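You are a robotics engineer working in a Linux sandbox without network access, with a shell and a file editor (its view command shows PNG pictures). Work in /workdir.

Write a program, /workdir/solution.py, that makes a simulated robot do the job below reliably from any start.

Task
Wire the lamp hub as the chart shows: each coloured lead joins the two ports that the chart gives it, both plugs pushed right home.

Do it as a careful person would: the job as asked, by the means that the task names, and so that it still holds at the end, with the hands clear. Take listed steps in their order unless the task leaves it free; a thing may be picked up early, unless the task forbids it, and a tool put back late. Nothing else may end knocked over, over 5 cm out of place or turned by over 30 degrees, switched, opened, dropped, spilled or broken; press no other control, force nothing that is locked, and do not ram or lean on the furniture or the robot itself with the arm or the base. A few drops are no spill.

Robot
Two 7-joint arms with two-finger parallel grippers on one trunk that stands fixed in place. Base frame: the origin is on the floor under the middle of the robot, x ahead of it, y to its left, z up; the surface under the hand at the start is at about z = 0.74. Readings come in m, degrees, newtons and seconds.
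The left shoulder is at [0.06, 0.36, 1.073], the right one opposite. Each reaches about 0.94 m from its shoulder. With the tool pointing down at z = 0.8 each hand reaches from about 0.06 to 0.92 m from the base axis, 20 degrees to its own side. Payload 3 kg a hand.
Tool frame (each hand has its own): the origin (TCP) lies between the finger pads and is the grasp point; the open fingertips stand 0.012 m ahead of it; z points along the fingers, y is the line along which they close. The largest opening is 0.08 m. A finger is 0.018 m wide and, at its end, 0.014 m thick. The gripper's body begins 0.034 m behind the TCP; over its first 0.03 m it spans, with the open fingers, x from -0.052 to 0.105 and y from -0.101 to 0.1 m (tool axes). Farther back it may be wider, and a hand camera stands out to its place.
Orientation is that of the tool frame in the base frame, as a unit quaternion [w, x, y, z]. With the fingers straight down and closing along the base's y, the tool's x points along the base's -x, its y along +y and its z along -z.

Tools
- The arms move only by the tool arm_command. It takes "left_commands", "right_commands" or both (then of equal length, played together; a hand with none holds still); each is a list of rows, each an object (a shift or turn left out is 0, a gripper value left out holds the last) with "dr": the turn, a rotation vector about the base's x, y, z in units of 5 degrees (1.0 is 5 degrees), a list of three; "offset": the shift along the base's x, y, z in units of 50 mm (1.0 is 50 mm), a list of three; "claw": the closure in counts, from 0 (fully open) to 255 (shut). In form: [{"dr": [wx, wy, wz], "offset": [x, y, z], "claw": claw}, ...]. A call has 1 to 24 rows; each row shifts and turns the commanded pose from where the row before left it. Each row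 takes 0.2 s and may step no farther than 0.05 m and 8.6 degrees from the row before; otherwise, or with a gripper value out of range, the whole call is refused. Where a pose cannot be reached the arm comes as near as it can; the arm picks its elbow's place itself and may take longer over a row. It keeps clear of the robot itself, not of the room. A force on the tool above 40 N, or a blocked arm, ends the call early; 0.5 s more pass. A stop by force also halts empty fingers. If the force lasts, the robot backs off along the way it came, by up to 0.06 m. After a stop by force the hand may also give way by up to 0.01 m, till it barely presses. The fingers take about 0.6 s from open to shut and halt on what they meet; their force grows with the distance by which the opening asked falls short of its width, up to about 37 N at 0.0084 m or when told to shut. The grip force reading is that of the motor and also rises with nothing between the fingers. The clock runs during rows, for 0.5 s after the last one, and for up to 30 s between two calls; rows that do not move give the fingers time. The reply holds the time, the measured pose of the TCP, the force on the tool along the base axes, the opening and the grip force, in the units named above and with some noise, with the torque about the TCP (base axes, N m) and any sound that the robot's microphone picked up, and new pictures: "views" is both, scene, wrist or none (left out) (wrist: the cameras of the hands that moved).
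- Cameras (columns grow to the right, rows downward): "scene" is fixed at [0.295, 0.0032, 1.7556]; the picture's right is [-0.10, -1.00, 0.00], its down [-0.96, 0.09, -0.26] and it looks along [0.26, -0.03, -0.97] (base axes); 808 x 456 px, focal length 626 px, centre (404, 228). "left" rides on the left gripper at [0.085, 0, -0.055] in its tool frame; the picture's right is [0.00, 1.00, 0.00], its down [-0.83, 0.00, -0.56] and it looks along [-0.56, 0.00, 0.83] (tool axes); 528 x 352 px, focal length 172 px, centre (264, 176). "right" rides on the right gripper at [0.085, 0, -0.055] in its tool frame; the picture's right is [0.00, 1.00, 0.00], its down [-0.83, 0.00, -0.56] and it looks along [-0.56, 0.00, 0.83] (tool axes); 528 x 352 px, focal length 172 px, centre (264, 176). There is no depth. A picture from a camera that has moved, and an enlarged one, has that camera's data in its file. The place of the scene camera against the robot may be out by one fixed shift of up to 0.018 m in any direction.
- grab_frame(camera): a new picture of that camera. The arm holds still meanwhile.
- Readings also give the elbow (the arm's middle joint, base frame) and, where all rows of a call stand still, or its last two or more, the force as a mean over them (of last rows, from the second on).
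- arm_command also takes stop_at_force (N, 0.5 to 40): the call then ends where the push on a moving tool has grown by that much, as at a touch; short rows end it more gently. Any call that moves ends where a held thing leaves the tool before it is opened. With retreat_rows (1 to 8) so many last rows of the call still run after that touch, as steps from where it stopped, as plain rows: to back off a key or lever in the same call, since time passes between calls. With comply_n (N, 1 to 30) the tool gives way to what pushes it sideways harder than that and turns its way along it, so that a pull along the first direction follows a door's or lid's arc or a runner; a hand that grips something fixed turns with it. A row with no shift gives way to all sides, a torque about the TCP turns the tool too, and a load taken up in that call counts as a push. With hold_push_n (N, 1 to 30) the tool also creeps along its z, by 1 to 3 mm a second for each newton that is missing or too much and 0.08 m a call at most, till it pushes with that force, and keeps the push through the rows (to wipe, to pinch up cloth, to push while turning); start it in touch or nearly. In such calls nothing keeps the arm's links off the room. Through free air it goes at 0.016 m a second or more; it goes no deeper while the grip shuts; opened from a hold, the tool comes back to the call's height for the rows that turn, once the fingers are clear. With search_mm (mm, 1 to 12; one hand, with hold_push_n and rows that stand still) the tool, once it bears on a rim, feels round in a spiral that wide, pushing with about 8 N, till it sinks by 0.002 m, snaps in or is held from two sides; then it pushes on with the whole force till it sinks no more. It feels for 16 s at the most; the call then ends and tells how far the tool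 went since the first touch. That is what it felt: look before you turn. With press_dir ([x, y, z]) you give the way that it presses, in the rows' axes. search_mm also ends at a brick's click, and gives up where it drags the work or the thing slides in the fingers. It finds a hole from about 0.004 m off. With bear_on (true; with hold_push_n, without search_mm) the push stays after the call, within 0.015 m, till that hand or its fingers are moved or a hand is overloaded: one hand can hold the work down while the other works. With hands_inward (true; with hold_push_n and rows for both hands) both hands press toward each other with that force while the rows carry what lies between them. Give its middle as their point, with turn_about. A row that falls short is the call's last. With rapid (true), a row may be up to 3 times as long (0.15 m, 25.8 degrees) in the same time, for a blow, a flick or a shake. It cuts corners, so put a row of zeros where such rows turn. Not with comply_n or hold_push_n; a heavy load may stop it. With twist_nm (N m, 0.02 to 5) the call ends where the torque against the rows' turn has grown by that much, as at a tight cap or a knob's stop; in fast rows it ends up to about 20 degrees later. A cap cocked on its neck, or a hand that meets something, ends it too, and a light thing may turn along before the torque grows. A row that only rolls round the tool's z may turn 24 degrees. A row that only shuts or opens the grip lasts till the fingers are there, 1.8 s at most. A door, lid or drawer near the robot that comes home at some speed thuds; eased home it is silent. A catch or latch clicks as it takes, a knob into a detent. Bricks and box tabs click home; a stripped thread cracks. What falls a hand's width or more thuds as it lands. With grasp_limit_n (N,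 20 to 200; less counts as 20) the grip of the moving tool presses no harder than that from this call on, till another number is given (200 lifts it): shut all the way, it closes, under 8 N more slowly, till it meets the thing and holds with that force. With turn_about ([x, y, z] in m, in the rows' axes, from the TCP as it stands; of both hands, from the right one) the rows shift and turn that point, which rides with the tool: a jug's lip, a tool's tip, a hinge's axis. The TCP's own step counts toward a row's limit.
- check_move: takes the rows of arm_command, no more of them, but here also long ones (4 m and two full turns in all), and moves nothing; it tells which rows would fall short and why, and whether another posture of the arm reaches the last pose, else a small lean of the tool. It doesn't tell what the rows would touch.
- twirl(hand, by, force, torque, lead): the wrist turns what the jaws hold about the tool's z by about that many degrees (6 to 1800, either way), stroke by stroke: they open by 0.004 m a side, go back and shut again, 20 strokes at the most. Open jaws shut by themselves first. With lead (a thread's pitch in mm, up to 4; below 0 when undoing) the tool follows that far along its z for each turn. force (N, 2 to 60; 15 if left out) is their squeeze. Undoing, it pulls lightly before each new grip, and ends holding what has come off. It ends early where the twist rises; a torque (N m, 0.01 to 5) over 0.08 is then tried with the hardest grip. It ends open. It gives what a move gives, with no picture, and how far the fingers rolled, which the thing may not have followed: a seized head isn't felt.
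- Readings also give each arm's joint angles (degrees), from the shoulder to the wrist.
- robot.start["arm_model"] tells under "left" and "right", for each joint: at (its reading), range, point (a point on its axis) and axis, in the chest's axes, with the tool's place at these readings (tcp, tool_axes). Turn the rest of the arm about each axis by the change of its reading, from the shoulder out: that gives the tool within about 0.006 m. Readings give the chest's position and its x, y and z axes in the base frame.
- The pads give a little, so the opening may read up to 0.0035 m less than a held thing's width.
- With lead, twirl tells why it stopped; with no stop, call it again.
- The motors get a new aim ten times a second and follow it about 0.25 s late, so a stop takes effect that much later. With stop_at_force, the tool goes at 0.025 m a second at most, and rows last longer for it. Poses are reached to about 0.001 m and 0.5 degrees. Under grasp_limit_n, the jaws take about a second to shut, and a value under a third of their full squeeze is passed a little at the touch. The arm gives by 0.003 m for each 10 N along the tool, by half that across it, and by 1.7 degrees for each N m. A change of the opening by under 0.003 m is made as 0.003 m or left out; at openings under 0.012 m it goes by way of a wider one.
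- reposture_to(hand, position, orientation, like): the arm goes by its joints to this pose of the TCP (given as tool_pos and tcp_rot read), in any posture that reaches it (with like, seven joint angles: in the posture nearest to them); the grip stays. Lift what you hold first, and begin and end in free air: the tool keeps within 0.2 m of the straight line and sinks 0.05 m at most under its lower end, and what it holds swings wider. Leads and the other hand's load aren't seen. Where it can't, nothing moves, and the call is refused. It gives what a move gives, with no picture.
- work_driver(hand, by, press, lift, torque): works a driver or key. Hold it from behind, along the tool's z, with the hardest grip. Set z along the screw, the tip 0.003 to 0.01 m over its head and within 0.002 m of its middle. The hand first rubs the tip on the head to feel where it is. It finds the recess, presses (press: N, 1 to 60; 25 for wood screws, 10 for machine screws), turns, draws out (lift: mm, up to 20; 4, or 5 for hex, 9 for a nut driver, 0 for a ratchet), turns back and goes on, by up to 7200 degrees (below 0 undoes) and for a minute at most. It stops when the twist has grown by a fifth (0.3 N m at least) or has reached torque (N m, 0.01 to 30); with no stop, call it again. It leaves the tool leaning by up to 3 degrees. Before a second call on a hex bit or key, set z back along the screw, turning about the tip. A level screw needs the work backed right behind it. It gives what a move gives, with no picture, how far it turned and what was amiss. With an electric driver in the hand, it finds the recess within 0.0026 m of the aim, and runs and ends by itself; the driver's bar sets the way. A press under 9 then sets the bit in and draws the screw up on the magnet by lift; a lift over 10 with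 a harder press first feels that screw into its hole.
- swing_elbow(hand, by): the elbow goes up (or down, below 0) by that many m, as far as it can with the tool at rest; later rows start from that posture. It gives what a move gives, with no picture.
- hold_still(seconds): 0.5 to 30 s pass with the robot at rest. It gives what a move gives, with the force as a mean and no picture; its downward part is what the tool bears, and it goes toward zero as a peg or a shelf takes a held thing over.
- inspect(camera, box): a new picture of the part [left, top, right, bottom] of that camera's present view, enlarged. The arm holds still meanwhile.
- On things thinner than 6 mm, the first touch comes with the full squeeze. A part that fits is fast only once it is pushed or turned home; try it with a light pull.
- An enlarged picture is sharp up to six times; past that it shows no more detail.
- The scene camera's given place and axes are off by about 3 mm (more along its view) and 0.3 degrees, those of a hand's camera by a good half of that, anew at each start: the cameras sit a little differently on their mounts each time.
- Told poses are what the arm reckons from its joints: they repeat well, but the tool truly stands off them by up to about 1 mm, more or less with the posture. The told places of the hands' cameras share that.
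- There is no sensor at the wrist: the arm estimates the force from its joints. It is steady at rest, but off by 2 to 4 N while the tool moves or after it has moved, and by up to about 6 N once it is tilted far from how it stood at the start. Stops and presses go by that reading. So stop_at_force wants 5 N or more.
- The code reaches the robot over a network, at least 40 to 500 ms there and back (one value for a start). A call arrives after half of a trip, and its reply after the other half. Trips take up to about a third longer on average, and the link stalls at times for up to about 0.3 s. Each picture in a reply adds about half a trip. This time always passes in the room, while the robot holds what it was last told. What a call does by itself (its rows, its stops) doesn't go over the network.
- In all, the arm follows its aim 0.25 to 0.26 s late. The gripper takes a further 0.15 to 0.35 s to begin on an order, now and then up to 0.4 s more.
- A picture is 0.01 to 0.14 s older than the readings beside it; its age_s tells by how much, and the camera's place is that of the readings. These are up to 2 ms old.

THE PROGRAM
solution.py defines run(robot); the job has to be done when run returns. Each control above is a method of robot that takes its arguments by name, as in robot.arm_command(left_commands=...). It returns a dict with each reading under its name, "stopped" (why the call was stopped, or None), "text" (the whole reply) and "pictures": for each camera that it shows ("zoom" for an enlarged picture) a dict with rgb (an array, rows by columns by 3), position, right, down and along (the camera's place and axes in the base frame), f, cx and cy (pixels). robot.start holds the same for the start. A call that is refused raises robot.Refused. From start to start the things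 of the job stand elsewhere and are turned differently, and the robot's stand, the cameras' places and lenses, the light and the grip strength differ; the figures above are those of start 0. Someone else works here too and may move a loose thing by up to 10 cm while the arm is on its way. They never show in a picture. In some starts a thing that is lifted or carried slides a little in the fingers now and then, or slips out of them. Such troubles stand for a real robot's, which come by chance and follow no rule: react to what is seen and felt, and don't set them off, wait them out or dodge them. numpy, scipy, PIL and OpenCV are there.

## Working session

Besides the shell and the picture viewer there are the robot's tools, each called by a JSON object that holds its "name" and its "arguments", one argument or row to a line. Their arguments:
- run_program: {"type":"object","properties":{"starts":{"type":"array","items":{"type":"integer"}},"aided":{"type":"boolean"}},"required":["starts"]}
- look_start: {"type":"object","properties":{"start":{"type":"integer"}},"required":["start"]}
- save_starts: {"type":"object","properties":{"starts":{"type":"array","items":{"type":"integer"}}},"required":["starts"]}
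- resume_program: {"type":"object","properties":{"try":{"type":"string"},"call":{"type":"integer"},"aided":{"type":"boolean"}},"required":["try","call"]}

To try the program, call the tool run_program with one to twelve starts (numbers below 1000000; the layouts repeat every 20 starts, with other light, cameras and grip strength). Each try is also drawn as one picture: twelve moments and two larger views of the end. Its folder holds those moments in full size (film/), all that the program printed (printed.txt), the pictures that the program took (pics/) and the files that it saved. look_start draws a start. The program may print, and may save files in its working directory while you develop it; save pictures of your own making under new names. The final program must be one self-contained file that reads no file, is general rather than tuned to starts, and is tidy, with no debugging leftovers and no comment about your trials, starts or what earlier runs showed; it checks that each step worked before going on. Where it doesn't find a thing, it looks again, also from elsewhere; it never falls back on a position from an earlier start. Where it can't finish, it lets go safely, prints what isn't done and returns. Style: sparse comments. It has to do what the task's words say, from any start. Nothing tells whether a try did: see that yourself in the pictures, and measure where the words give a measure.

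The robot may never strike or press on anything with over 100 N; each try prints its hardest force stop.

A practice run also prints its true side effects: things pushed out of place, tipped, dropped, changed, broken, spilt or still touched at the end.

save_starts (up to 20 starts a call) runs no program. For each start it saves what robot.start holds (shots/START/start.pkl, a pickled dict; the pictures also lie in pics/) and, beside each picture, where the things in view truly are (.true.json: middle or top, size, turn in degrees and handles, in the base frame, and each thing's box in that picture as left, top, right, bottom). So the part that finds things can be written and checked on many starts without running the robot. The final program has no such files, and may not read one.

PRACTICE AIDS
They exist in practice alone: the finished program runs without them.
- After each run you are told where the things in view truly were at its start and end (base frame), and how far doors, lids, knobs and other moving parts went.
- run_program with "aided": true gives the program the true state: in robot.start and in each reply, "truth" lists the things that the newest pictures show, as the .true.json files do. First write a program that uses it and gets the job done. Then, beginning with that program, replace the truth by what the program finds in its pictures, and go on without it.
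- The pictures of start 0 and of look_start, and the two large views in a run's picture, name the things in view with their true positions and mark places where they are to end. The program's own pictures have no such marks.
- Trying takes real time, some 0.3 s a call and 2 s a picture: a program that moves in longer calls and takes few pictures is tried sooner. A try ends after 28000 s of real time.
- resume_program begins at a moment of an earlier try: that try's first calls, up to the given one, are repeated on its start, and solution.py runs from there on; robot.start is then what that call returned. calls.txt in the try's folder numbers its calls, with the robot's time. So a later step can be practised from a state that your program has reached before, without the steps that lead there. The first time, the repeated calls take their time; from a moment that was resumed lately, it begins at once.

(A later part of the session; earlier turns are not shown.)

```bash
cd /workdir
cat src/1_vision.py
```

```text
"""Wire the lamp hub: read the chart, find ports and plugs with the hand cameras, push each plug home."""
import contextlib
import itertools
from collections import Counter
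from dataclasses import dataclass

import cv2
import numpy as np
from scipy import ndimage
from scipy.optimize import least_squares
from scipy.signal import find_peaks
from scipy.spatial.transform import Rotation

# Hue in degrees and least saturation of each lead, after balancing on the grey mat.
HUES = {'red': (1, 0.38), 'orange': (19, 0.50), 'yellow': (47, 0.53),
        'green': (131, 0.28), 'blue': (225, 0.35), 'purple': (272, 0.30)}
COLOURS = list(HUES) + ['white']
BARE, HIDDEN = -1, -2

# The plug: pin, barrel and strain relief, then the cord.
PIN, BARREL, RELIEF = 0.014, 0.0276, 0.010
RADIUS, ROOT, TAPER = 0.0055, 0.004, 0.125
UP = np.array([0.0, 0.0, 1.0])


def unit(v):
    return v / np.maximum(np.linalg.norm(v, axis=-1, keepdims=True), 1e-12)


def wrap(degrees):
    return (degrees + 180.0) % 360.0 - 180.0


def heading(yaw, pitch=0.0):
    yaw, pitch = np.broadcast_arrays(np.radians(yaw), np.radians(pitch))
    return np.stack([np.cos(yaw) * np.cos(pitch), np.sin(yaw) * np.cos(pitch), np.sin(pitch)], -1)


def angles(direction):
    x, y, z = unit(direction)
    return np.degrees(np.arctan2(y, x)), np.degrees(np.arcsin(z))


def grid(*axes):
    return np.stack(np.meshgrid(*axes, indexing='ij'), -1).reshape(-1, len(axes))


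def disc(radius):
    size = 2 * max(1, int(round(radius))) + 1
    return cv2.getStructuringElement(cv2.MORPH_ELLIPSE, (size, size))


class View:
    """A picture with its camera, and the lead colour of each pixel."""

    def __init__(self, picture):
        self.picture = picture  #D
        self.rgb = picture['rgb'].astype(np.float32)
        self.eye = np.array(picture['position'], float)
        self.axes = np.array([picture['right'], picture['down'], picture['along']], float)
        self.focal = float(picture['f'])
        self.centre = np.array([picture['cx'], picture['cy']], float) - 0.5
        self.hidden = np.zeros(self.rgb.shape[:2], np.uint8)
        self.balanced = self.labels = None
        self.shows = lambda points: True

    def depth(self, points):
        return np.maximum((points - self.eye) @ self.axes[2], 1e-3)

    def project(self, points):
        return self.centre + self.focal * ((points - self.eye) @ self.axes[:2].T) / self.depth(points)[..., None]

    def rays(self, pixels):
        return unit((np.asarray(pixels) - self.centre) / self.focal @ self.axes[:2] + self.axes[2])

    def on_level(self, pixels, height):
        rays = self.rays(pixels)
        return self.eye + rays * ((height - self.eye[2]) / np.minimum(rays[..., 2:], -1e-3))

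    def hide(self, corners):
        """Mark what a convex body covers."""
        corners = corners[self.depth(corners) > 0.005]
        if len(corners) > 2:
            outline = cv2.convexHull(np.clip(self.project(corners), -3e4, 3e4).round().astype(np.int32))
            cv2.fillConvexPoly(self.hidden, outline, 1)

    def classify(self, grey, distance, warmth=1.035):
        """Label the pixels; distance is about how far the leads are from the camera."""
        self.balanced = cv2.GaussianBlur(self.rgb, (0, 0), 0.7) / (255.0 * np.float32(grey))
        hue, saturation, value = cv2.split(cv2.cvtColor(self.balanced, cv2.COLOR_RGB2HSV))
        gaps = np.stack([np.abs(wrap(hue - h)) for h, _ in HUES.values()])
        nearest = gaps.argmin(0)
        floor = np.array([s for _, s in HUES.values()])[nearest]
        vivid = (saturation > floor) & (gaps.min(0) < 22) & (saturation * value > 0.05)
        labels = np.where(vivid, nearest, BARE).astype(np.int8)

        # White is told from the mat by being warmer, and brighter than its surroundings in every channel.
        per_mm = self.focal / distance / 1000
        level = self.balanced.min(2)
        plain = (labels == BARE) & (self.hidden == 0)
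        if plain.any():
            near = ndimage.distance_transform_edt(~plain, return_distances=False, return_indices=True)
            scale = min(1.0, 0.5 / per_mm)
            small = cv2.resize(level[tuple(near)], None, fx=scale, fy=scale, interpolation=cv2.INTER_AREA)
            ground = cv2.medianBlur(np.clip(small * 230, 0, 255).astype(np.uint8), 2 * int(25 * per_mm * scale) + 1)
            ground = cv2.resize(ground.astype(np.float32) / 230, level.shape[::-1])
            soft = cv2.GaussianBlur(self.balanced, (0, 0), 1.0)
            warm = soft[..., 0] > warmth * soft[..., 2]
            white = plain & warm & (level > 1.15 * ground + 0.01) & (saturation < 0.3)
            white = cv2.morphologyEx(white.astype(np.uint8), cv2.MORPH_OPEN, np.ones((2, 2), np.uint8), anchor=(0, 0))
            labels[white > 0] = COLOURS.index('white')
        if per_mm > 2:
            for k in np.unique(labels[labels >= 0]):
                filled = cv2.morphologyEx((labels == k).astype(np.uint8), cv2.MORPH_CLOSE, disc(0.7 * per_mm))
                labels[(filled > 0) & (labels == BARE)] = k
        labels[self.hidden > 0] = HIDDEN
        self.labels = labels
        return self

    def lookup(self, image, pixels, outside):
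        at = np.round(pixels).astype(int)
        rows, columns = image.shape
        inside = (at[..., 0] >= 0) & (at[..., 0] < columns) & (at[..., 1] >= 0) & (at[..., 1] < rows)
        return np.where(inside, image[np.clip(at[..., 1], 0, rows - 1), np.clip(at[..., 0], 0, columns - 1)], outside)

    def label_at(self, points):
        return self.lookup(self.labels, self.project(points), HIDDEN)

    def strength(self, colour):
        """An image that steps down where a thing of this colour ends."""
        if colour == 'white':
            return self.balanced.mean(2)
        pure = cv2.cvtColor(np.float32([[[HUES[colour][0], 1, 1]]]), cv2.COLOR_HSV2RGB)[0, 0]
        return self.balanced @ unit(pure - pure.mean())


def mat_grey(view, level):
    """The colour cast of the mat, taken from the plain pixels beside the leads."""
    view.classify(np.ones(3), view.eye[2] - level)
    leads = np.isin(view.labels, [COLOURS.index(c) for c in ('red', 'green', 'orange', 'blue')]).astype(np.uint8)
    leads = cv2.morphologyEx(leads, cv2.MORPH_OPEN, np.ones((2, 2), np.uint8))
    beside = (cv2.dilate(leads, disc(14)) > cv2.dilate(leads, disc(4))) & (view.labels == BARE)
    beside &= view.rgb.mean(2) > 60
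    if beside.sum() < 200:
        return None
    grey = np.median(view.rgb[beside] / view.rgb[beside].mean(1, keepdims=True), 0)
    return grey / grey[1]


# A plug's pose is x, y, z of its barrel's middle, then the yaw and pitch of its pin.

def silhouette(poses, eye):
    """Points on the plug's outline as seen from eye, and the outward direction at each."""
    middle, axis = poses[..., None, :3], heading(poses[..., 3], poses[..., 4])[..., None, :]
    sight = unit(middle - eye)
    side = unit(np.cross(axis, sight))
    ahead = np.cross(sight, side)
    slant = np.sum(axis * sight, -1, keepdims=True)
    lift = np.cross(side, axis)
    lift = lift * np.where(np.sum(lift * ahead, -1, keepdims=True) < 0, -1.0, 1.0)

    half = BARREL / 2
    model = [(s, RADIUS, phi) for s in np.linspace(0.002 - half, half - 0.002, 6) for phi in (0, 180)]
    model += [(half - 0.0003, RADIUS - 0.0004, phi) for phi in (25, 42, 58, 74, 106, 122, 138, 155)]
    model += [(0.0003 - half, RADIUS - 0.00065, phi) for phi in (-18, -30, -150, -162)]
    model += [(-half - s, ROOT - TAPER * s, phi) for s in (0.005, 0.007, 0.009) for phi in (0, 180)]
    s, r, phi = np.array(model).T[:, :, None]
    cos, sin = np.cos(np.radians(phi)), np.sin(np.radians(phi))
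    points = middle + s * axis + r * (cos * side + sin * lift)
    return points, unit(cos * side * np.maximum(np.abs(slant), 0.15) + sin * ahead)


def agreement(views, colour, poses, margin):
    """From 0 to 1: how well a plug at each pose explains the pictures."""
    own = COLOURS.index(colour)
    total, count = 0.0, 0.0
    for view in views:
        points, out = silhouette(poses, view.eye)
        inner, outer = view.label_at(points - margin * out), view.label_at(points + margin * out)
        seen = (inner != HIDDEN) & (outer != HIDDEN) & view.shows(points)
        total = total + (seen * ((inner == own) + 0.4 * ((inner >= 0) & (inner != own)) - (outer == own))).sum(-1)
        count = count + np.maximum(seen.sum(-1), 0.4 * seen.shape[-1])
    return total / count


def tail_sign(view, colour, poses):
    """From -1 to 1: whether the cord runs on behind each pose rather than ahead of it."""
    axis = heading(poses[:, 3])[:, None, None]
    steps = np.array([0.019, 0.022, 0.025, 0.028, 0.031])[:, None, None]
    across = np.linspace(-0.003, 0.003, 5)[:, None] * np.cross(UP, axis)
    behind, ahead = [(view.label_at(poses[:, None, None, :3] + sign * steps * axis + across)
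                      == COLOURS.index(colour)).any(2).mean(1) for sign in (-1, 1)]
    return behind - ahead


def spot_plugs(view, colour, level):
    """Rough poses of this colour's plugs, taken to lie at that level, as (score, pose), best first."""
    mask = (view.labels == COLOURS.index(colour)).astype(np.uint8)
    per_mm = view.focal / max(view.eye[2] - level, 0.05) / 1000
    thick = cv2.distanceTransform(cv2.morphologyEx(mask, cv2.MORPH_CLOSE, disc(0.8 * per_mm)), cv2.DIST_L2, 5)
    pixels = np.argwhere(thick > 1.2)[:, ::-1]
    if not len(pixels):
        return []
    points = view.on_level(pixels, level)
    scale = view.depth(points) / view.focal
    radius = thick[pixels[:, 1], pixels[:, 0]] * scale
    widest = cv2.dilate(thick, disc(6 * per_mm))[pixels[:, 1], pixels[:, 0]] * scale
    points = points[(radius > 0.003) & (widest < 0.0135) & (scale < 0.003)]
    points = np.unique(np.round(points[:, :2] / 0.002), axis=0)[:1500] * 0.002
    if not len(points):
        return []
    poses = np.array([[x, y, level, yaw, 0.0] for x, y in points for yaw in range(-180, 180, 12)])
    scores = 0.8 * agreement([view], colour, poses, 0.0025) + 0.2 * tail_sign(view, colour, poses)
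    found = []
    while scores.max() > 0.45 and len(found) < 4:
        best = poses[scores.argmax()]
        near = best + grid(*[np.linspace(-0.002, 0.002, 5)] * 2, [0.0], np.linspace(-8, 8, 5), [0.0])
        fine = agreement([view], colour, near, 0.0025) + agreement([view], colour, near, 0.0015)
        fine = 0.4 * fine + 0.2 * tail_sign(view, colour, near)
        found.append((fine.max(), near[fine > fine.max() - 0.015].mean(0)))
        offset = poses[:, :3] - best[:3]
        axis = heading(best[3])
        scores[(np.abs(offset @ axis) < 0.02) & (np.abs(offset @ np.cross(UP, axis)) < 0.008)] = 0
    return sorted(found, key=lambda item: -item[0])


def doubt(view, pose):
    """What speaks against a plug at this pose: no glinting pin ahead of it, or a poor sight of it."""
    ahead = grid(BARREL / 2 + np.linspace(0.004, 0.012, 5), np.linspace(-0.006, 0.006, 13))
    pixels = view.project(pose[:3] + ahead @ heading(pose[3] + np.array([0, 90])))
    shine = np.log(view.lookup(view.rgb.min(2), pixels, 0) + 10).reshape(5, 13).mean(0)
    glint = np.clip((shine[4:9].max() - max(shine[:2].mean(), shine[-2:].mean())) / 0.35, 0, 1)
    unseen = (view.label_at(silhouette(pose, view.eye)[0]) == HIDDEN).mean()
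    return 0.15 * (1 - glint) + 0.7 * unseen + 0.8 * max(np.linalg.norm(pose[:3] - view.eye) - 0.38, 0)


def fit_plug(views, colour, expected, spread):
    """Draw the outline onto the edges in the pictures; spread weighs how near it stays to the expected pose.

    Returns the pose and the share of the outline that found its edge."""
    own, pose = COLOURS.index(colour), expected
    images = [view.strength(colour) for view in views]
    units, share = np.array([0.001, 0.001, 0.001, 2.0, 2.0]), 0.0
    for reach in (0.003, 0.002, 0.0012, 0.0008):
        marks, usable = [], 0
        for view, image in zip(views, images):
            points, out = silhouette(pose, view.eye)
            scale = view.depth(pose[:3]) / view.focal
            at = view.project(points)
            normal = unit(view.project(points + 1e-4 * out) - at)
            steps = np.arange(-reach / scale - 1.5, reach / scale + 1.6, 0.5)
            line = at[:, None] + steps[:, None] * normal[:, None]
            profile = ndimage.map_coordinates(image, [line[..., 1], line[..., 0]], order=1, mode='nearest')
            fall = -ndimage.gaussian_filter1d(profile, 1.5, axis=1, order=1, mode='nearest')
            best = fall.argmax(1)
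            labels = view.lookup(view.labels, line, HIDDEN)
            clear = (labels != HIDDEN).all(1) & view.shows(points)
            usable += clear.sum()
            peak = fall.max(1)
            good = clear & (labels == own).any(1) & (best > 0) & (best < len(steps) - 1)
            if good.sum() > 3:
                good &= peak > 0.25 * np.median(peak[good])
                marks.append((view, good, normal[good], line[np.arange(len(best)), best][good], scale))

        def misses(trial):
            return np.concatenate([np.sum((view.project(silhouette(trial, view.eye)[0][good]) - edge) * normal, 1) * scale
                                   for view, good, normal, edge, scale in marks])

        def misfit(step):
            trial = pose + step * units
            miss = misses(trial) / (reach / 4)
            return np.r_[reach / 0.0008 * np.sign(miss) * np.sqrt(np.log1p(miss ** 2)), (trial - expected) / spread]

        if not marks:
            return pose, 0.0
        pose = pose + least_squares(misfit, np.zeros(5), max_nfev=25).x * units
        share = (np.abs(misses(pose)) < 0.0005).sum() / max(usable, 12)
    return pose, share


def rims(poses):
    """Points on a plug's rims and flanks as seen from behind and above, and the way that the edge runs at each."""
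    middle, axis = poses[..., None, :3], heading(poses[..., 3], poses[..., 4])[..., None, :]
    side = unit(np.cross(axis, UP))
    top = np.cross(side, axis)
    half = BARREL / 2
    model = [(half - 0.0003, RADIUS - 0.0004, phi) for phi in np.linspace(35, 145, 10)]
    model += [(0.0003 - half, RADIUS - 0.0006, phi) for phi in (-18, -32, -148, -162)]
    model += [(-half - s, ROOT - TAPER * s, phi) for s in (0, RELIEF) for phi in np.linspace(22, 158, 8)]
    s, r, phi = np.array(model).T[:, :, None]
    cos, sin = np.cos(np.radians(phi)), np.sin(np.radians(phi))
    arcs = middle + s * axis + r * (cos * side + sin * top)
    s, sign = grid(np.linspace(0.003, 0.009, 4), [-1, 1]).T[:, :, None]
    flanks = middle - (half + s) * axis + sign * (ROOT - TAPER * s) * side
    return np.concatenate([arcs, flanks], -2), np.concatenate([cos * top - sin * side, axis + sign * TAPER * side], -2)


def fit_held_plug(view, expected):
    """The pose of a plug between the fingers, and from 0 to 1 how well its rims follow the edges in the picture."""
    dy, dx = np.gradient(cv2.GaussianBlur(np.log(view.rgb + 15), (0, 0), 1.2), axis=(0, 1))
    xx, xy, yy = [cv2.GaussianBlur((a * b).sum(2), (0, 0), 0.8) for a, b in ((dx, dx), (dx, dy), (dy, dy))]
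    upright, slanted = np.array([xx - yy, 2 * xy]) / (xx + yy + 0.0004)
    sight, side = unit(expected[:3] - view.eye), heading(expected[3] + 90)
    ways, best = np.array([np.cross(sight, side), sight, side]), np.zeros(4)
    for spans, counts in (([0.009, 0, 0.003, 21], [61, 1, 21, 22]), ([0.0005, 0.004, 0.0003, 4], [11, 9, 7, 17])):
        steps = best + grid(*[np.linspace(-span, span, count) for span, count in zip(spans, counts)])
        poses = expected + np.c_[steps[:, :3] @ ways, np.zeros(len(steps)), steps[:, 3]]
        points, runs = rims(poses)
        at = view.project(points)
        x, y = np.moveaxis(unit(view.project(points + 1e-4 * runs) - at), -1, 0)
        scores = ((y * y - x * x) * view.lookup(upright, at, 0) - 2 * x * y * view.lookup(slanted, at, 0)).mean(1)
        k = (scores - np.abs(steps) @ [8, 15, 5, 0.008]).argmax()
        best = steps[k]
    return poses[k], scores[k]


def triangulate_plug(views, colour, near, level):
    """The full pose of the plug that the views show nearest to that point, or None."""
    guesses = []
    for view in views:
        for _, seed in spot_plugs(view, colour, level):
            sight = seed[:3] - view.eye
            poses = np.array([np.r_[seed[:3] + sight * rise / sight[2] + slide * heading(seed[3]), seed[3] + turn, pitch]
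                              for rise in np.arange(-0.004, 0.04, 0.002) for slide in (-0.003, 0.0, 0.003)
                              for turn in (0.0, 180.0) for pitch in range(-50, 51, 10)])
            scores = agreement(views, colour, poses, 0.002) + agreement(views, colour, poses, 0.001)
            best = poses[scores.argmax()]
            guesses.append((scores.max() - 20 * max(np.linalg.norm(best[:2] - near[:2]) - 0.012, 0), best))
    for _, guess in sorted(guesses, key=lambda item: -item[0])[:2]:
        pose, share = fit_plug(views, colour, guess, [0.01, 0.01, 0.01, 30, 30])
        if share > 0.45 and agreement(views, colour, pose, 0.0012) > 0.5:
            pose[3] = wrap(pose[3])
            return pose
    return None


def carve(views, centre, floor, span=0.08):
    """The leads near centre, as the points that two of three views agree on, with a colour each."""
    side, heights = np.arange(-span, span, 0.0015), np.arange(-0.002, 0.048, 0.002)
    space = (grid(side, side, heights) + [centre[0], centre[1], floor]).reshape(-1, len(heights), 3)
    labels = np.sort([view.label_at(space) for view in views], 0)
    votes = (labels == labels[1]).sum(0) * (labels != BARE).all(0)
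    points, colours = [], []
    for colour in range(len(COLOURS)):
        own = votes * (labels[1] == colour)
        best = (own == own.max(1, keepdims=True)) & (own >= 2)
        columns = np.flatnonzero(best.any(1))
        middle = (best[columns].cumsum(1) >= best[columns].sum(1, keepdims=True) / 2).argmax(1)
        points.append(space[columns, middle])
        colours += [colour] * len(columns)
    return np.concatenate(points), np.array(colours)


def follow_cord(plug, points):
    """Places along the cord behind a plug, each with the direction toward the plug."""
    ahead = heading(plug[3], plug[4])
    place, path = plug[:3] - (BARREL / 2 + RELIEF) * ahead, []
    for _ in range(28):
        guess = place - 0.006 * ahead
        near = points[np.linalg.norm((points - guess) * [1, 1, 0.3], axis=1) < 0.0045]
        if len(near) >= 6:
            guess = guess + (near.mean(0) - guess) * [1, 1, 0.5]
            ahead = unit(ahead + unit(place - guess))
            path.append((guess, ahead))
        place = guess
    return path


def dark_spots(view):
    """Middles and widths, in pixels, of the small lone dark spots in a picture."""
    grey = cv2.GaussianBlur(view.rgb.mean(2), (0, 0), 0.8)
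    dark = 1 - (grey + 1) / (cv2.morphologyEx(grey, cv2.MORPH_CLOSE, disc(view.focal / 40)) + 1)
    count, parts, stats, _ = cv2.connectedComponentsWithStats((dark > 0.2).astype(np.uint8))
    spots = []
    for k in range(1, count):
        left, top, width, height, area = stats[k]
        if not (5 < area and max(width, height) < view.focal / 18 and area > 0.5 * width * height):
            continue
        box = np.s_[max(top - 3, 0):top + height + 3, max(left - 3, 0):left + width + 3]
        peak = dark[box].max()
        if peak < 0.3 or view.hidden[box].any() or dark[box].shape != (height + 6, width + 6):
            continue
        weight = np.maximum(dark[box] - 0.4 * peak, 0) * (parts[box] == k)
        if weight.any():
            row, column = ndimage.center_of_mass(weight)
            spots.append((left - 3 + column, top - 3 + row, (weight > 0).any(0).sum()))
    return np.array(spots).reshape(-1, 3)


def nearest_point(eyes, rays):
    across = np.eye(3) - rays[:, :, None] * rays[:, None, :]
    return np.linalg.solve(across.sum(0), np.einsum('nij,nj->i', across, eyes))


def find_holes(views, floor):
    """The port holes that several views agree on: dark spots of a pin's size in one level row."""
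    spots = [dark_spots(view) for view in views]
    points = []
    for (a, view_a), (b, view_b) in itertools.combinations(enumerate(views), 2):
        for spot_a, spot_b in itertools.product(spots[a], spots[b]):
            rays = np.array([view_a.rays(spot_a[:2]), view_b.rays(spot_b[:2])])
            if rays[0] @ rays[1] > 0.985:
                continue
            point = nearest_point(np.array([view_a.eye, view_b.eye]), rays)
            if not floor + 0.018 < point[2] < floor + 0.08:
                continue
            seen = []
            for view, found in zip(views, spots):
                if len(found):
                    scale = view.depth(point) / view.focal
                    miss = np.linalg.norm(found[:, :2] - view.project(point), axis=1) * scale
                    k = miss.argmin()
                    if miss[k] < 0.0011 and 0.0025 < found[k, 2] * scale < 0.0075:
                        seen.append((view.eye, view.rays(found[k, :2])))
            if len(seen) >= 2:
                points.append(np.r_[nearest_point(*map(np.array, zip(*seen))), len(seen)])
    kept = []
    for point in sorted(points, key=lambda p: -p[3]):
        if all(np.linalg.norm(point[:3] - other[:3]) > 0.004 for other in kept):
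            kept.append(point)
    kept, row = np.array(kept).reshape(-1, 4), np.zeros((0, 4))
    for p, q in itertools.combinations(kept, 2):
        if np.linalg.norm(p[:2] - q[:2]) > 0.06 and abs(p[2] - q[2]) < 0.002:
            on_line = kept[np.linalg.norm(np.cross(kept[:, :3] - p[:3], unit(q[:3] - p[:3])), axis=1) < 0.002]
            if (on_line[:, 3] - 1).sum() > (row[:, 3] - 1).sum():
                row = on_line
    return row[np.argsort(-row[:, 1]), :3]


def read_chart(view, places):
    """The colour that each port takes, or None; places tells how far left each port is.

    The chart draws the ports to scale in one row, so a line along that row crosses each coloured
    wire twice. The two ports left over take the white lead."""
    hue, saturation, value = cv2.split(cv2.cvtColor(view.balanced, cv2.COLOR_RGB2HSV))
    nearest = np.stack([np.abs(wrap(hue - h)) for h, _ in HUES.values()]).argmin(0)
    rows, columns = hue.shape
    across = np.arange(columns)
    choices = np.array(list(itertools.combinations(range(len(places)), 2 * len(HUES))))
    votes = Counter()
    for row, slope in itertools.product(range(rows), np.linspace(-0.06, 0.06, 7)):
        line = np.clip(np.round(row + slope * (across - columns / 2)).astype(int), 0, rows - 1), across
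        peaks = find_peaks(ndimage.gaussian_filter1d(saturation[line], 1.0), height=0.25, prominence=0.17)[0]
        peaks = peaks[value[line][peaks] > 0.12]
        peaks = peaks[np.argsort(-view.rays(np.c_[peaks, line[0][peaks]])[:, 1])]
        colours = nearest[line][peaks]
        if sorted(colours) != sorted(2 * list(range(len(HUES)))):
            continue
        misses = []
        for u in places[choices]:
            terms = np.c_[np.ones(len(u)), peaks, -peaks * u]
            misses.append(np.abs(terms @ np.linalg.lstsq(terms, u, rcond=None)[0] - u).max())
        if min(misses) < 0.008:
            takes = np.full(len(places), COLOURS.index('white'))
            takes[choices[np.argmin(misses)]] = colours
            votes[tuple(takes)] += 1
    if not votes or votes.most_common(1)[0][1] < max(3, 0.8 * sum(votes.values())):
        return None
    return [COLOURS[k] for k in votes.most_common(1)[0][0]]


def merged(holes, more):
    """Both lists of holes as one, from left to right."""
    fresh = np.linalg.norm(more[:, None] - holes, axis=-1).min(1, initial=1.0) > 0.012
    holes = np.r_[holes, more[fresh]]
    return holes[np.argsort(-holes[:, 1])]
```

```bash
cd /workdir; cat src/2_arms.py src/3_plan.py; sed -n 276,296p src/4_job.py
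```

```text
# The hand. BODY holds the lowest corners of its housing, in the tool frame.
TIP, FINGER_WIDTH, FINGER_THICKNESS, FINGER_FLARE, WIDEST = 0.012, 0.018, 0.014, 0.012, 0.08
BODY = np.array([[x, y, -0.034] for x in (-0.021, 0.021) for y in (-0.095, 0.095)]
                + [[0.0, y, -0.034] for y in (-0.102, 0.102)] + [[-0.052, y, -0.043] for y in (-0.012, 0.012)])


class Setback(Exception):
    """A step did not work out."""


def hand_turn(yaw=0.0, pitch=0.0):
    """Fingers down with the camera behind them; pitch swings the fingers forward."""
    return Rotation.from_euler('yz', [180.0 - pitch, yaw], degrees=True)


class Arm:
    """One arm, with the pose that it was last told and what has been learnt about its camera."""

    def __init__(self, robot, side):
        self.robot, self.side, self.sign = robot, side, 1 if side == 'left' else -1
        self.shoulder = np.array([0.06, 0.36 * self.sign, 0.0])
        self.reply, self.sounds = robot.start, ''
        self.aim, self.turn = self.position, self.rotation
        self.bearing = False
        self.camera = View(robot.start['pictures'][side])
        self.mount = self.to_tool(self.camera.eye), self.rotation.inv().apply(self.camera.axes)
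        self.grey = np.ones(3)
        self.ports = None
        self.floor = None
        self.seen_floor = None
        self.seen_middle = None
        self.troubles = []

    @property
    def position(self):
        return np.array(self.reply[self.side + '_tool_pos'], float)

    @property
    def rotation(self):
        return Rotation.from_quat(np.roll(self.reply[self.side + '_tcp_rot'], -1))

    @property
    def force(self):
        return np.array(self.reply[self.side + '_contact_force'], float)

    @property
    def tension(self):
        return np.linalg.norm(self.force * [1, 1, 0.7])

    @property
    def width(self):
        return float(self.reply[self.side + '_width'])

    def rest(self):
        """Take the pose where the hand is for the pose it was told."""
        self.aim, self.turn = self.position, self.rotation

    def to_tool(self, points):
        return (points - self.position) @ self.rotation.as_matrix()

    def to_base(self, points):
        return self.position + points @ self.rotation.as_matrix().T

    def strain(self, points):
        """Zero where the downward hand works with ease, rising toward the ends of its reach."""
        radius = np.linalg.norm((points - self.shoulder)[..., :2], axis=-1)
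        cost = np.maximum(0.42 - radius, 0) / 0.04 + np.maximum(radius - 0.76, 0) / 0.015
        return np.where((radius > 0.28) & (radius < 0.81), cost, np.inf)

    def trouble(self, points):
        """The strain, and more at the places where this arm has failed before."""
        return self.strain(points) + sum(1.5 * (np.linalg.norm(points - place, axis=-1) < 0.025) for place in self.troubles)

    @contextlib.contextmanager
    def blaming(self, place):
        """Remember this place if a step there fails."""
        self.troubles.append(place)
        yield
        self.troubles.pop()

    def yaw_range(self, point):
        bearing = angles(point * [1, 1, 0] - self.shoulder)[0]
        return (bearing - 140, bearing + 105) if self.sign > 0 else (bearing - 105, bearing + 140)

    def within_reach(self, point):
        out = (point - self.shoulder) * [1, 1, 0]
        return point - unit(out) * max(np.linalg.norm(out) - 0.79, 0.0)

    def send(self, rows, **options):
        for first in range(0, len(rows), 24):
            self.reply = self.robot.arm_command(**{self.side + '_commands': rows[first:first + 24]}, **options)
            self.sounds += ' '.join(line for line in self.reply['text'].splitlines() if 'heard' in line)
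            log_move(self, options)  #D
            if self.reply['stopped']:
                self.rest()
                return False
        return True

    def go(self, *stops, turn=None, step=0.04, opening=None, **options):
        """Move through the stops, turning on the way to the last. False if the call was cut short."""
        rows, start, turn = [], self.aim, self.turn if turn is None else turn
        for k, stop in enumerate(stops):
            spin = (turn * self.turn.inv()).as_rotvec(degrees=True) * (k == len(stops) - 1)
            count = int(max(np.linalg.norm(stop - start) / step, np.linalg.norm(spin) / 7.0)) + 1
            rows += [{'offset': ((stop - start) / count / 0.05).tolist(), 'dr': (spin / count / 5).tolist()}] * count
            start = stop
        if opening is not None:
            rows[0] = {**rows[0], 'claw': round(255 * (1 - opening / WIDEST))}
        self.aim, self.turn = start, turn
        return self.send(rows, **options)

    def reach(self, *stops, turn=None, **options):
        """Like go, but see that the hand gets there."""
        turn = self.turn if turn is None else turn
        for path in (stops, stops[-1:]):
            if not self.go(*path, turn=turn, **options):
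                raise Setback(f'the {self.side} hand was stopped: {self.reply["stopped"]}')
            if np.linalg.norm(self.position - self.aim) < 0.004 and (self.rotation * turn.inv()).magnitude() < 0.05:
                return
            self.rest()
        raise Setback(f'the {self.side} hand fell short')

    def unwind(self):
        """Bring the arm back to the posture it began in, before its joints wander to their ends."""
        first, now = (list(reply[self.side + '_joint angles']) for reply in (self.robot.start, self.reply))
        if abs(now[2] - first[2]) > 15:
            with contextlib.suppress(self.robot.Refused):
                self.reply = self.robot.reposture_to(hand=self.side, position=self.aim.tolist(), like=first,
                                                     orientation=np.roll(self.turn.as_quat(), 1).tolist())
                log('unwound', self.side, np.round(now), np.round(self.reply[self.side + '_joint angles']), self.position - self.aim)  #D
                if self.reply['stopped']:
                    self.rest()

    def grip(self, opening):
        self.send([{'claw': round(255 * (1 - opening / WIDEST))}])

    def look(self, points):
        """A picture enlarged on these points."""
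        self.camera.eye, self.camera.axes = self.to_base(self.mount[0]), self.rotation.apply(self.mount[1])
        pixels, size = self.camera.project(points), np.array(self.camera.hidden.shape[::-1])
        low, high = np.clip(pixels.min(0), 0, size - 40), np.clip(pixels.max(0), 40, size)
        box = [int(v) for v in np.r_[low, np.maximum(high, low + 40)]]
        return View(self.robot.inspect(camera=self.side, box=box)['pictures']['zoom'])

    def hide_fingers(self, view):
        for sign in (-1, 1):
            across = sign * (self.width / 2 + np.array([-0.001, FINGER_THICKNESS + 0.002]))
            view.hide(self.to_base(np.r_[grid([-0.01, 0.01], across, [TIP + 0.001, -0.01]),
                                         grid([-0.015, 0.015], [across[0], sign * 0.07], [-0.034])]))
        return view


class Hub:
    """The row of ports. A place on the board is u to the left of its middle and d in front of it."""

    def __init__(self, ports):
        self.origin = ports.mean(0) * [1, 1, 0]
        self.left = unit((ports[0] - ports[-1]) * [1, 1, 0])
        self.into = np.cross(self.left, UP)
        self.yaw = angles(self.into)[0]
        self.ports, self.places = ports, self.u(ports)
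        self.rests = np.r_[self.places[0] + 0.018, self.places, self.places[-1] - 0.018]

    def u(self, points):
        return (points - self.origin) @ self.left

    def d(self, points):
        return (self.origin - points) @ self.into

    def point(self, u, d, z):
        return self.points([u], [d], [z])[0]

    def points(self, us, ds, zs):
        return self.origin + grid(us, ds, zs) @ np.array([self.left, -self.into, UP])

    def moved(self, points, u, d, turn):
        """Where these points go when the hub slides and turns about its middle."""
        return self.point(u, d, 0.0) + Rotation.from_euler('z', turn, degrees=True).apply(points - self.origin)


class Lettering:
    """The box tops as first seen, by which the hub is found again when it has slid."""

    SEARCH = ((0.003, 40, np.arange(-24, 25, 1.5)), (0.001, 5, np.linspace(-1, 1, 9)), (0.0003, 5, np.linspace(-0.2, 0.2, 9)))

    def __init__(self, hub, views, level, ports):
        self.hub, self.level, self.ports, self.move = hub, level, ports, np.zeros(3)
        self.first = [[self.flatten(view, self.move, cell, 0) for view in views] for cell, _, _ in self.SEARCH]

    def flatten(self, view, move, cell, margin):
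        """The fine detail of a picture, laid flat on the box tops and some cells beyond."""
        us = np.arange(-margin, (np.ptp(self.hub.places) + 0.06) / cell + margin) * cell + self.hub.places[-1] - 0.03
        ds = np.arange(-margin, 0.066 / cell + margin) * cell - 0.06
        points = self.hub.moved(self.hub.points(us, ds, [self.level]), *move)
        pixels = view.project(points).reshape(len(us), len(ds), 2).astype(np.float32)
        per_mm = view.focal / view.depth(points.mean(0)) / 1000
        blur = max(0.8, 700 * cell * per_mm)
        grey = np.log(view.rgb.mean(2) + 10)
        detail = np.tanh(12 * (cv2.GaussianBlur(grey, (0, 0), blur) - cv2.GaussianBlur(grey, (0, 0), 2.5 * blur)))
        detail[cv2.dilate(view.hidden, disc(5 * blur)) > 0] = 0
        return cv2.remap(detail, pixels[..., 0], pixels[..., 1], cv2.INTER_LINEAR)

    def follow(self, views):
        """Where the ports are now."""
        move = np.zeros(3)
        for (cell, margin, turns), first in zip(self.SEARCH, self.first):
            scores = np.mean([[cv2.matchTemplate(self.flatten(view, move + [0, 0, turn], cell, margin), then,
                                                 cv2.TM_CCORR_NORMED) for turn in turns]
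                              for view, then in zip(views, first)], 0)
            k, row, column = np.unravel_index(scores.argmax(), scores.shape)
            move[2] += turns[k]
            move[:2] += cell * Rotation.from_euler('z', move[2], degrees=True).apply([row - margin, column - margin, 0])[:2]
        log('hub at', move * [1e3, 1e3, 1], 'score %.2f' % scores.max())  #D
        if scores.max() < 0.3:
            raise Setback('the hub was not found again')
        if abs(move[0] - self.move[0]) < 0.0015:
            move[0] = self.move[0]
        self.move = move
        return [self.hub.moved(ports, *move) for ports in self.ports]


@dataclass
class Grasp:
    """A way to take a lead's end: by its 'cord', by its 'barrel', or 'firm', which is fit for pushing it in."""
    position: np.ndarray
    yaw: float
    pitch: float
    opening: float
    kind: str
    cost: float


@dataclass
class Load:
    """A plug in the hand: its barrel's middle and its direction, in the tool frame."""
    colour: str
    middle: np.ndarray
    axis: np.ndarray
    kind: str

    def pose(self, arm):
        return np.r_[arm.to_base(self.middle), angles(arm.rotation.apply(self.axis))]

    def hand_pose(self, middle, yaw):
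        """Where the hand has to be for the plug to lie level there."""
        twist, tilt = angles(hand_turn().apply(self.axis))
        turn = hand_turn(yaw - twist, -tilt if self.kind == 'firm' else 0.0)
        return middle - turn.apply(self.middle), turn


BOX_HEIGHT = 0.067
LONGEST_SPAN = 0.33


def excess(value, scale):
    return (np.maximum(value, 0) / scale) ** 2


def wiring_order(hub, takes, plugs):
    """The leads in the order in which those already wired cover the rest least."""
    ports = {colour: hub.places[[c == colour for c in takes]] for colour in plugs}
    cover = dict.fromkeys(itertools.permutations(plugs, 2), 0.0)
    for over, under in cover:
        for pose, goal in zip(plugs[under], ports[under]):
            u = hub.u(pose[:3])
            inside = np.clip(1 + min(ports[over][0] - u, u - ports[over][1]) / 0.03, 0, 1)
            cover[over, under] += inside * (0.3 + abs(goal - u))
    return min(itertools.permutations(plugs), key=lambda order: sum(map(cover.get, itertools.combinations(order, 2))))


class Room:
    """What it costs to lay a plug down at each place on the board: most near other leads."""

    def __init__(self, hub, views, floor, ignored=None):
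        us, ds = np.arange(hub.places[-1] - 0.1, hub.places[0] + 0.1, 0.002), np.arange(0.07, 0.32, 0.002)
        points = hub.points(us, ds, floor + np.arange(0.003, 0.05, 0.004)).reshape(len(us), len(ds), -1, 3)
        labels = np.array([view.label_at(points) for view in views])
        labels[labels == ignored] = BARE
        ranges = [np.linalg.norm(points[..., 0, :] - view.eye, axis=-1) for view in views] + (labels[..., 0] == HIDDEN)
        taken = np.take_along_axis(labels[..., 0], ranges.argmin(0)[None], 0)[0] != BARE
        for one, other in itertools.combinations(labels, 2):
            taken |= ((one == other) & (one >= 0)).any(-1)
        clearance = ndimage.distance_transform_edt(~(taken & (ds < 0.27))) * 0.002
        self.taken = points[..., 0, :2][taken]
        behind = np.minimum(np.roll(clearance, -20, 1), np.roll(clearance, -35, 1))
        cost = excess(0.034 - clearance, 0.009) + excess(0.06 - clearance, 0.03) + excess(0.025 - behind, 0.015)
        inner = np.s_[20:-20, 24:-39]
        self.points, self.cost = points[..., 0, :][inner], (cost + excess(ds - 0.19, 0.05))[inner]

    def clearance(self, points):
        return np.linalg.norm(points[:, None, :2] - self.taken, axis=-1).min(initial=1.0)

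    def best(self, extra_cost):
        return self.points[np.unravel_index((self.cost + extra_cost(self.points)).argmin(), self.cost.shape)]

    def spots(self):
        """The best place in each strip from the hub to the front, and its cost."""
        strips = [np.s_[first:first + 15] for first in range(0, len(self.cost), 15)]
        best = [np.unravel_index(self.cost[strip].argmin(), self.cost[strip].shape) for strip in strips]
        return (np.array([self.points[strip][at] for strip, at in zip(strips, best)]),
                np.array([self.cost[strip][at] for strip, at in zip(strips, best)]))


def holding_costs(hub, helper, port):
    """For each rest on the box tops: how ill it serves the helper to hold the hub while that port is plugged."""
    apart = (hub.rests - hub.places[port]) * helper.sign
    at_end = (hub.rests > hub.places[0]) | (hub.rests < hub.places[-1])
    strain = helper.strain(hub.points(hub.rests, [0.04], [0.0]))
    return np.where(apart > 0.245, apart / 0.3 + 0.5 * at_end + strain, np.inf)


def rank_moves(hub, arms, ends, ports, room):
    """Every next move for one lead as (cost, end, arm, target), cheapest first.

    Its loose ends come first, one for each of its open ports. A target is a port's number or a free
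    spot, where the other arm can take over or the cord is given slack. Moving one end turns and
    shoves the other, the more so the farther apart they are."""
    spots, spot_costs = room.spots()
    nodes = [np.r_[[end], spots, hub.ports[ports] - BARREL / 2 * hub.into] for end in ends]
    lying = np.arange(len(nodes[0])) <= len(spots)
    arrival = [np.r_[np.inf, 1 + spot_costs, [min(holding_costs(hub, helper, port).min() - 0.8, 6) for port in ports]]
               for helper in arms[::-1]]
    costs = []
    for end, (own, other) in enumerate([nodes, nodes[::-1]]):
        strain = np.array([arm.trouble(own) for arm in arms])
        way = np.linalg.norm(own[:, None] - own, axis=-1)
        possible = lying[:, None] & ~(lying & (way < 0.04)) & (end < len(ports))
        step = np.where(possible, 1 + way + strain[:, :, None] + (strain + arrival)[:, None], np.inf)
        span = np.linalg.norm((own[:, None] - other)[..., :2], axis=-1)
        shove = excess(span - 0.2, 0.08) + excess(0.1 - span, 0.025) + 0.8 * (hub.d(other) > 0.09)
        pull = lying * (len(ports) > 1) * shove + excess(span + 0.012 * lying[:, None] - LONGEST_SPAN, 0.008)
        side = hub.u(own)[:, None] > hub.u(other)
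        costs.append(step[..., None] + pull + 0.3 * (side[:, None] != side))

    rest = np.full((len(lying),) * 2, np.inf)
    rest[([-1, -2], [-2, -1]) if len(ports) > 1 else (-1, 0)] = 0
    for _ in range(10):
        rest = np.minimum(rest, np.minimum((costs[0] + rest).min((0, 2)), (costs[1] + rest.T).min((0, 2)).T))
    moves = [(costs[end][k, 0, j, 0] + (rest.T if end else rest)[j, 0], end, arm, target)
             for end in (0, 1) for k, arm in enumerate(arms) for j, target in enumerate([*spots, *ports], 1)]
    return sorted((move for move in moves if np.isfinite(move[0])), key=lambda move: move[0])


def clears_boxes(hub, position, turn, floor):
    corners = position + turn.apply(BODY)
    low = corners[:, 2] < floor + BOX_HEIGHT + 0.003
    return hub.d(position) > 0.03 and (hub.d(corners[low]) > 0.004).all()


def crowding(hub, points, tip, yaw, pitch, opening):
    """How badly the fingers run into these points on their way down to tip.

    They come down shut and open just above their goal, so a cord that hangs higher is pushed
    aside, as far as it can bend that near to its port."""
    offsets = points - tip
    rise = offsets[:, 2]
    along, across = offsets @ heading(yaw), np.abs(offsets @ heading(yaw + 90))
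    along = np.maximum(along, -along - np.maximum(rise, 0) * np.tan(np.radians(pitch)))
    spread = opening / 2 + FINGER_FLARE * np.clip(rise / 0.036, 0, 1)
    spread -= (rise > 0.021) * np.clip(1.3 * (hub.d(points) - BARREL - RELIEF), 0, spread)
    inside = np.minimum(FINGER_WIDTH / 2 - along, FINGER_THICKNESS + spread - across)
    return 5 * (np.clip(inside[rise > -0.004] / 0.003 + 0.9, 0, 1) ** 2).sum()


def choose_grasp(hub, arm, plug, points, own, failed):
    """The grasp that keeps the fingers clearest of the other leads, seen as points; own marks this lead's."""
    axis, cord = heading(plug[3], plug[4]), follow_cord(plug, points[own])
    spine = np.array([plug[:3] + s * axis for s in np.arange(-BARREL / 2 - RELIEF - 0.006, BARREL / 2, 0.002)]
                     + [place for place, _ in cord])
    tip = plug[:3] + (BARREL + PIN) / 2 * axis
    mine = own & (np.linalg.norm((points[:, None] - spine)[..., :2], axis=-1).min(1) < RADIUS + 0.003)
    points = points[~mine & (np.linalg.norm(points - tip, axis=1) > PIN / 2)]

    holds = [(plug[:3] + s * axis, plug[3], RADIUS, cost)
             for s, cost in ((-0.002, 0), (0.001, 1), (-0.005, 0.5), (-0.008, 3), (-0.011, 9))]
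    holds += [(place, angles(ahead)[0], 0.002, 28 + k) for k, (place, ahead) in enumerate(cord[:-1]) if k > 0]
    gaps = [0.005] if arm.seen_middle is None else [0.005, 0.0025]
    best, lowest = None, np.inf
    raised = points[points[:, 2] > arm.seen_floor + 0.007]
    for (centre, yaw, radius, cost), twist, flip, (lean, above_cords) in itertools.product(
            holds, (0, 8, -8, 15, -15, 22, -22, 35, -35), (0, 180), ((0, False), (15, False), (0, True))):
        if above_cords and radius < RADIUS:
            continue
        rise, least = centre[2] - arm.seen_floor, 0.0038 if above_cords else 0.0014 if radius == RADIUS else 0.001
        fit = not flip and abs(twist) < 25 and -25 < plug[4] < 20 and rise - least > 0.003
        kind = 'cord' if radius < RADIUS else 'firm' if fit else 'barrel'
        yaw, pitch = wrap(yaw + twist + flip), lean + (kind == 'firm') * np.clip(plug[4], 0, 15)
        turn = hand_turn(yaw, pitch)
        fingers = turn.apply(UP)
        height = max(rise - 0.007, least + FINGER_WIDTH / 2 * np.sin(np.radians(pitch)))
        tip = centre + fingers * (height - rise) / fingers[2]
        position = tip - TIP * fingers + (arm.floor - arm.seen_floor) * UP
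        cost += 6 * (twist / 22) ** 2 + lean / 5 + 18 * (kind == 'barrel') + 3 * (bool(flip) + above_cords)
        cost += sum(30 for other in failed if np.linalg.norm(other - position) < 0.012)
        low, high = arm.yaw_range(position)
        if cost > lowest or not low < yaw < high or not clears_boxes(hub, position, turn, arm.floor):
            continue
        half = (radius + FINGER_WIDTH / 2 * np.sin(np.radians(abs(twist)))) / np.cos(np.radians(twist))
        lowest_edge = tip - FINGER_WIDTH / 2 * np.sin(np.radians(pitch)) * UP
        for left, right in itertools.product(gaps, repeat=2):
            shift, opening = (left - right) / 2 * heading(yaw + 90), 2 * half + left + right
            total = cost + (0.01 - left - right) / 0.002
            total += crowding(hub, raised if above_cords else points, lowest_edge + shift, yaw, pitch, opening)
            if total < lowest:
                best, lowest = Grasp(position + shift, yaw, pitch, opening, kind, total), total
    log('grasp', best, 'cost %.1f' % lowest, 'cord', len(cord), 'd %.3f' % hub.d(plug[:3]))  #D
    if best is None:
        raise Setback('there is no room to take a plug')
    return best
        position, turn = load.hand_pose(spot, yaw)
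        position[2] = arm.floor + TIP + 0.003
        self.carry(arm, load, position + 0.02 * heading(yaw) + 0.04 * UP, turn)
        arm.go(position + 0.008 * UP, position, step=0.003, stop_at_force=7)
        self.let_go(arm)

    def drag_clear(self, arm, load):
        """Draw the plug by its cord, low over the board, to a freer place close by."""
        hub, plug = self.hub, arm.to_base(load.middle)
        back = unit((arm.position - plug) * [1, 1, 0])

        def extra_cost(points):
            way = (points - plug) * [1, 1, 0]
            cramped = hub.d(arm.position + way) < min(hub.d(arm.position), 0.11)
            return (((np.linalg.norm(way, axis=-1) - 0.06) / 0.025) ** 2 + 4 * (1 - unit(way) @ back)
                    + 100 * cramped + np.minimum(arm.strain(arm.position + way), 50))
        way = (self.room.best(extra_cost) - plug) * [1, 1, 0]
        log('drag', way * 1e3)  #D
        low = np.r_[arm.aim[:2], max(arm.aim[2], arm.floor + TIP + 0.008)]
        hop = 0.045 * UP * (self.room.clearance(low + np.linspace(0.3, 1, 8)[:, None] * way) < 0.016)
        log('NOTE hop') if hop.any() else None  #D
```

```bash
cd /workdir; python dev/sum.py '015*' | grep -E "=====|END|got-|miss|SETBACK|nosnap|again" | cut -c1-150
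```

```text
===== 015_start140
448 orange (243,66,1) L P7 nograsp got-cord
696 purple (-291,71,-15) R P5 nograsp got-cord
772 purple (-73,234,147) L P0 nograsp got-barrel
882 1600s END set()  hub at [-0.3054 -7.2989 -0.2   ] score 0.95
===== 015_start143
397 green (130,63,-1) R P11 nograsp miss search 18N g11:-1.7
448 orange (240,63,0) L P7 nograsp got-cord
694 purple (-295,67,-27) R P5 nograsp got-cord
719 purple (-256,127,15) R P5 nograsp got-cord
794 purple (-16,225,115) L P0 nograsp got-barrel
907 1758s END set()  hub at [ 0.  -7.  -0.1] score 0.93
===== 015_start145
448 orange (238,65,0) L P7 nograsp got-cord
522 orange (176,66,-12) L P2 nograsp {1 -0 1 0 -0 1.10} miss search 20N g2:-0.2
693 purple (-296,69,-27) R P5 nograsp nograsp got-cord
724 purple (-283,126,-10) R P5 nograsp got-cord
879 1568s END set()  hub at [ 0.3 -6.6  0. ] score 0.97
===== 015_start146
195 white (-201,65,0) L P8 nograsp miss search 16N g8:0.1
440 orange (237,65,1) L P7 nograsp got-cord
676 purple (-310,69,0) R (-279,196) nograsp got-cord
857 1587s END set()  hub at [ 0.3036 -6.6992  0.15  ] score 0.97
===== 015_start150
109 yellow (-74,61,-36) L P1 nograsp miss search 15N g1:-0.5
463 orange (239,63,0) L P7 nograsp got-cord
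724 purple (-295,68,-26) R P5 nograsp nograsp got-cord
755 purple (-286,122,-9) R P5 nograsp got-cord
828 purple (-17,231,117) L P0 nograsp got-barrel
939 1468s END set()  hub at [ 0.0003 -5.7    -0.05  ] score 0.94
===== 015_start151
158 white (-249,62,0) R P13 nograsp miss search 10N g13:-0.2
249 red (-29,63,2) R P9 nograsp miss search 21N g9:-1.9
432 green (10,109,-42) R P11 nograsp got-cord
506 orange (240,64,-2) L P7 nograsp got-cord
752 purple (-310,68,0) R (-279,196) nograsp got-cord
964 1967s END set()  hub at [ 0.6995 -8.7005  0.1   ] score 0.95
===== 015_start152
486 orange (240,64,1) L P7 nograsp got-cord
756 purple (-292,72,-12) R P5 nograsp got-cord
780 purple (-306,136,-4) R P5 nograsp miss search 26N g5:-1.2
831 purple (-76,237,151) L P0 nograsp got-barrel
937 1512s END set()  hub at [-0.0003 -7.3    -0.05  ] score 0.94
===== 015_start153
462 orange (237,63,-1) L P7 nograsp got-cord
735 purple (-290,69,-12) R P5 nograsp got-cord
812 purple (-82,234,150) L P0 nograsp got-barrel
927 1503s END set()  hub at [ 0.2997 -5.3003 -0.05  ] score 0.95
===== 015_start154
446 orange (241,64,-4) L P7 nograsp got-cord
731 purple (-291,69,-16) L P5 nograsp got-cord
889 1495s END set()  hub at [ 0.6997 -5.7003  0.05  ] score 0.95
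===== 015_start155
158 white (-250,63,0) R P13 nograsp miss search 19N g13:-0.6
442 orange (238,68,-1) L P7 nograsp got-cord
710 purple (-292,71,-16) L P5 nograsp got-cord
864 1699s END set()  hub at [ 1.2948 -7.6949  0.15  ] score 0.95
===== 015_start158
308 red (20,63,-3) R P12 nograsp miss search 13N g12:-0.6
457 orange (241,63,2) L P7 nograsp got-cord
620 blue (289,65,14) R P10 nograsp miss search 0N g10:0.6
688 purple (-295,68,-26) R P5 nograsp nograsp got-barrel
775 purple (-22,231,112) L P0 nograsp got-barrel
891 1782s END set()  hub at [-0.3005 -7.2995 -0.1   ] score 0.96
===== 015_start159
456 orange (237,67,2) L P7 nograsp got-cord
734 purple (-291,72,-15) R P5 nograsp got-cord
806 purple (-90,210,-93) L P0 nograsp miss search 16N g0:-0.6 g0:-0.1 g1:-0.1 g2:-0.7 g3:-0.6 g4:0.2 g5:0.4 g6:-0.2 g7:-0.9 g8:-0.3 g9:-0.6 g10:-0.4 g
887 1828s END set()  hub at [ 0.0005 -8.4    -0.05  ] score 0.95
```

```bash
cd /workdir; cat dev/top4.py | head -40; ls runs/015_start158 | head -50
```

```text
# top-down mosaics of the overviews: RUN:call ...  (nearest state at or after call)
import sys,pickle,glob,re,numpy as np,cv2,time
sys.path.insert(0,'/workdir/dev'); from pic import *
G={'log':lambda *a:None}; exec(''.join(open(f).read() for f in sorted(glob.glob('/workdir/src/*.py'))),G); globals().update(G)
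rows=[]
for a in sys.argv[2:]:
    if ':' in a: R,a=a.split(':'); R=glob.glob('/workdir/runs/'+R)[0]
    k=min(glob.glob(R+'/k*_state.pkl'),key=lambda k:abs(int(k[-14:-10])-int(a))); c=int(k[-14:-10]); S=pickle.load(open(k,'rb')); hub=Hub(S['hub']); fl=S['floor']
    T=sorted(t for t in table(R) if t<=c)[-4:]
    vs=[View(picture(R,cc)) for cc in T]
    us,ds=np.arange(0.41,-0.41,-0.0016),np.arange(-0.03,0.37,0.0016)
    P=hub.points(us,ds,[fl+0.004]).reshape(len(us),len(ds),3).transpose(1,0,2)
    ims=[cv2.remap(v.rgb,*np.moveaxis(v.project(P).astype(np.float32),-1,0),cv2.INTER_LINEAR) for v in vs]
    im=np.concatenate([ims[k][:,(us<=a)&(us>b)] for k,a,b in ((0,1,.2),(2,.2,0),(1,0,-.2),(3,-.2,-1))],1).astype(np.uint8).copy()
    cv2.putText(im,'%s:%d'%(R[-3:],c),(3,245),0,0.45,(255,255,0))
    rows.append(im)
n=int(sys.argv[1])
while len(rows)%n: rows.append(rows[0]*0)
Image.fromarray(np.concatenate([np.concatenate(rows[i:i+n],1) for i in range(0,len(rows),n)])).save('/workdir/v/a.png')
calls.txt
film
film.png
k0059_state.pkl
k0082_held.pkl
k0106_state.pkl
k0129_held.pkl
k0156_state.pkl
k0179_held.pkl
k0204_state.pkl
k0227_held.pkl
k0254_state.pkl
k0277_held.pkl
k0308_state.pkl
k0331_held.pkl
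k0357_state.pkl
k0380_held.pkl
k0409_state.pkl
k0432_held.pkl
k0457_state.pkl
k0482_state.pkl
k0505_held.pkl
k0530_state.pkl
k0553_held.pkl
k0575_state.pkl
k0598_held.pkl
k0620_state.pkl
k0643_held.pkl
k0660_state.pkl
k0688_state.pkl
k0724_state.pkl
k0747_held.pkl
k0775_state.pkl
k0806_state.pkl
k0829_held.pkl
log.txt
pics
printed.txt
solution.py
```

```bash
cd /workdir; python dev/top4.py 3 015_start158:306 357 409 457 482 530 575 620 660 688 724 775 806 015_start150:828 015_start159:806
```

```text
(no output)
```

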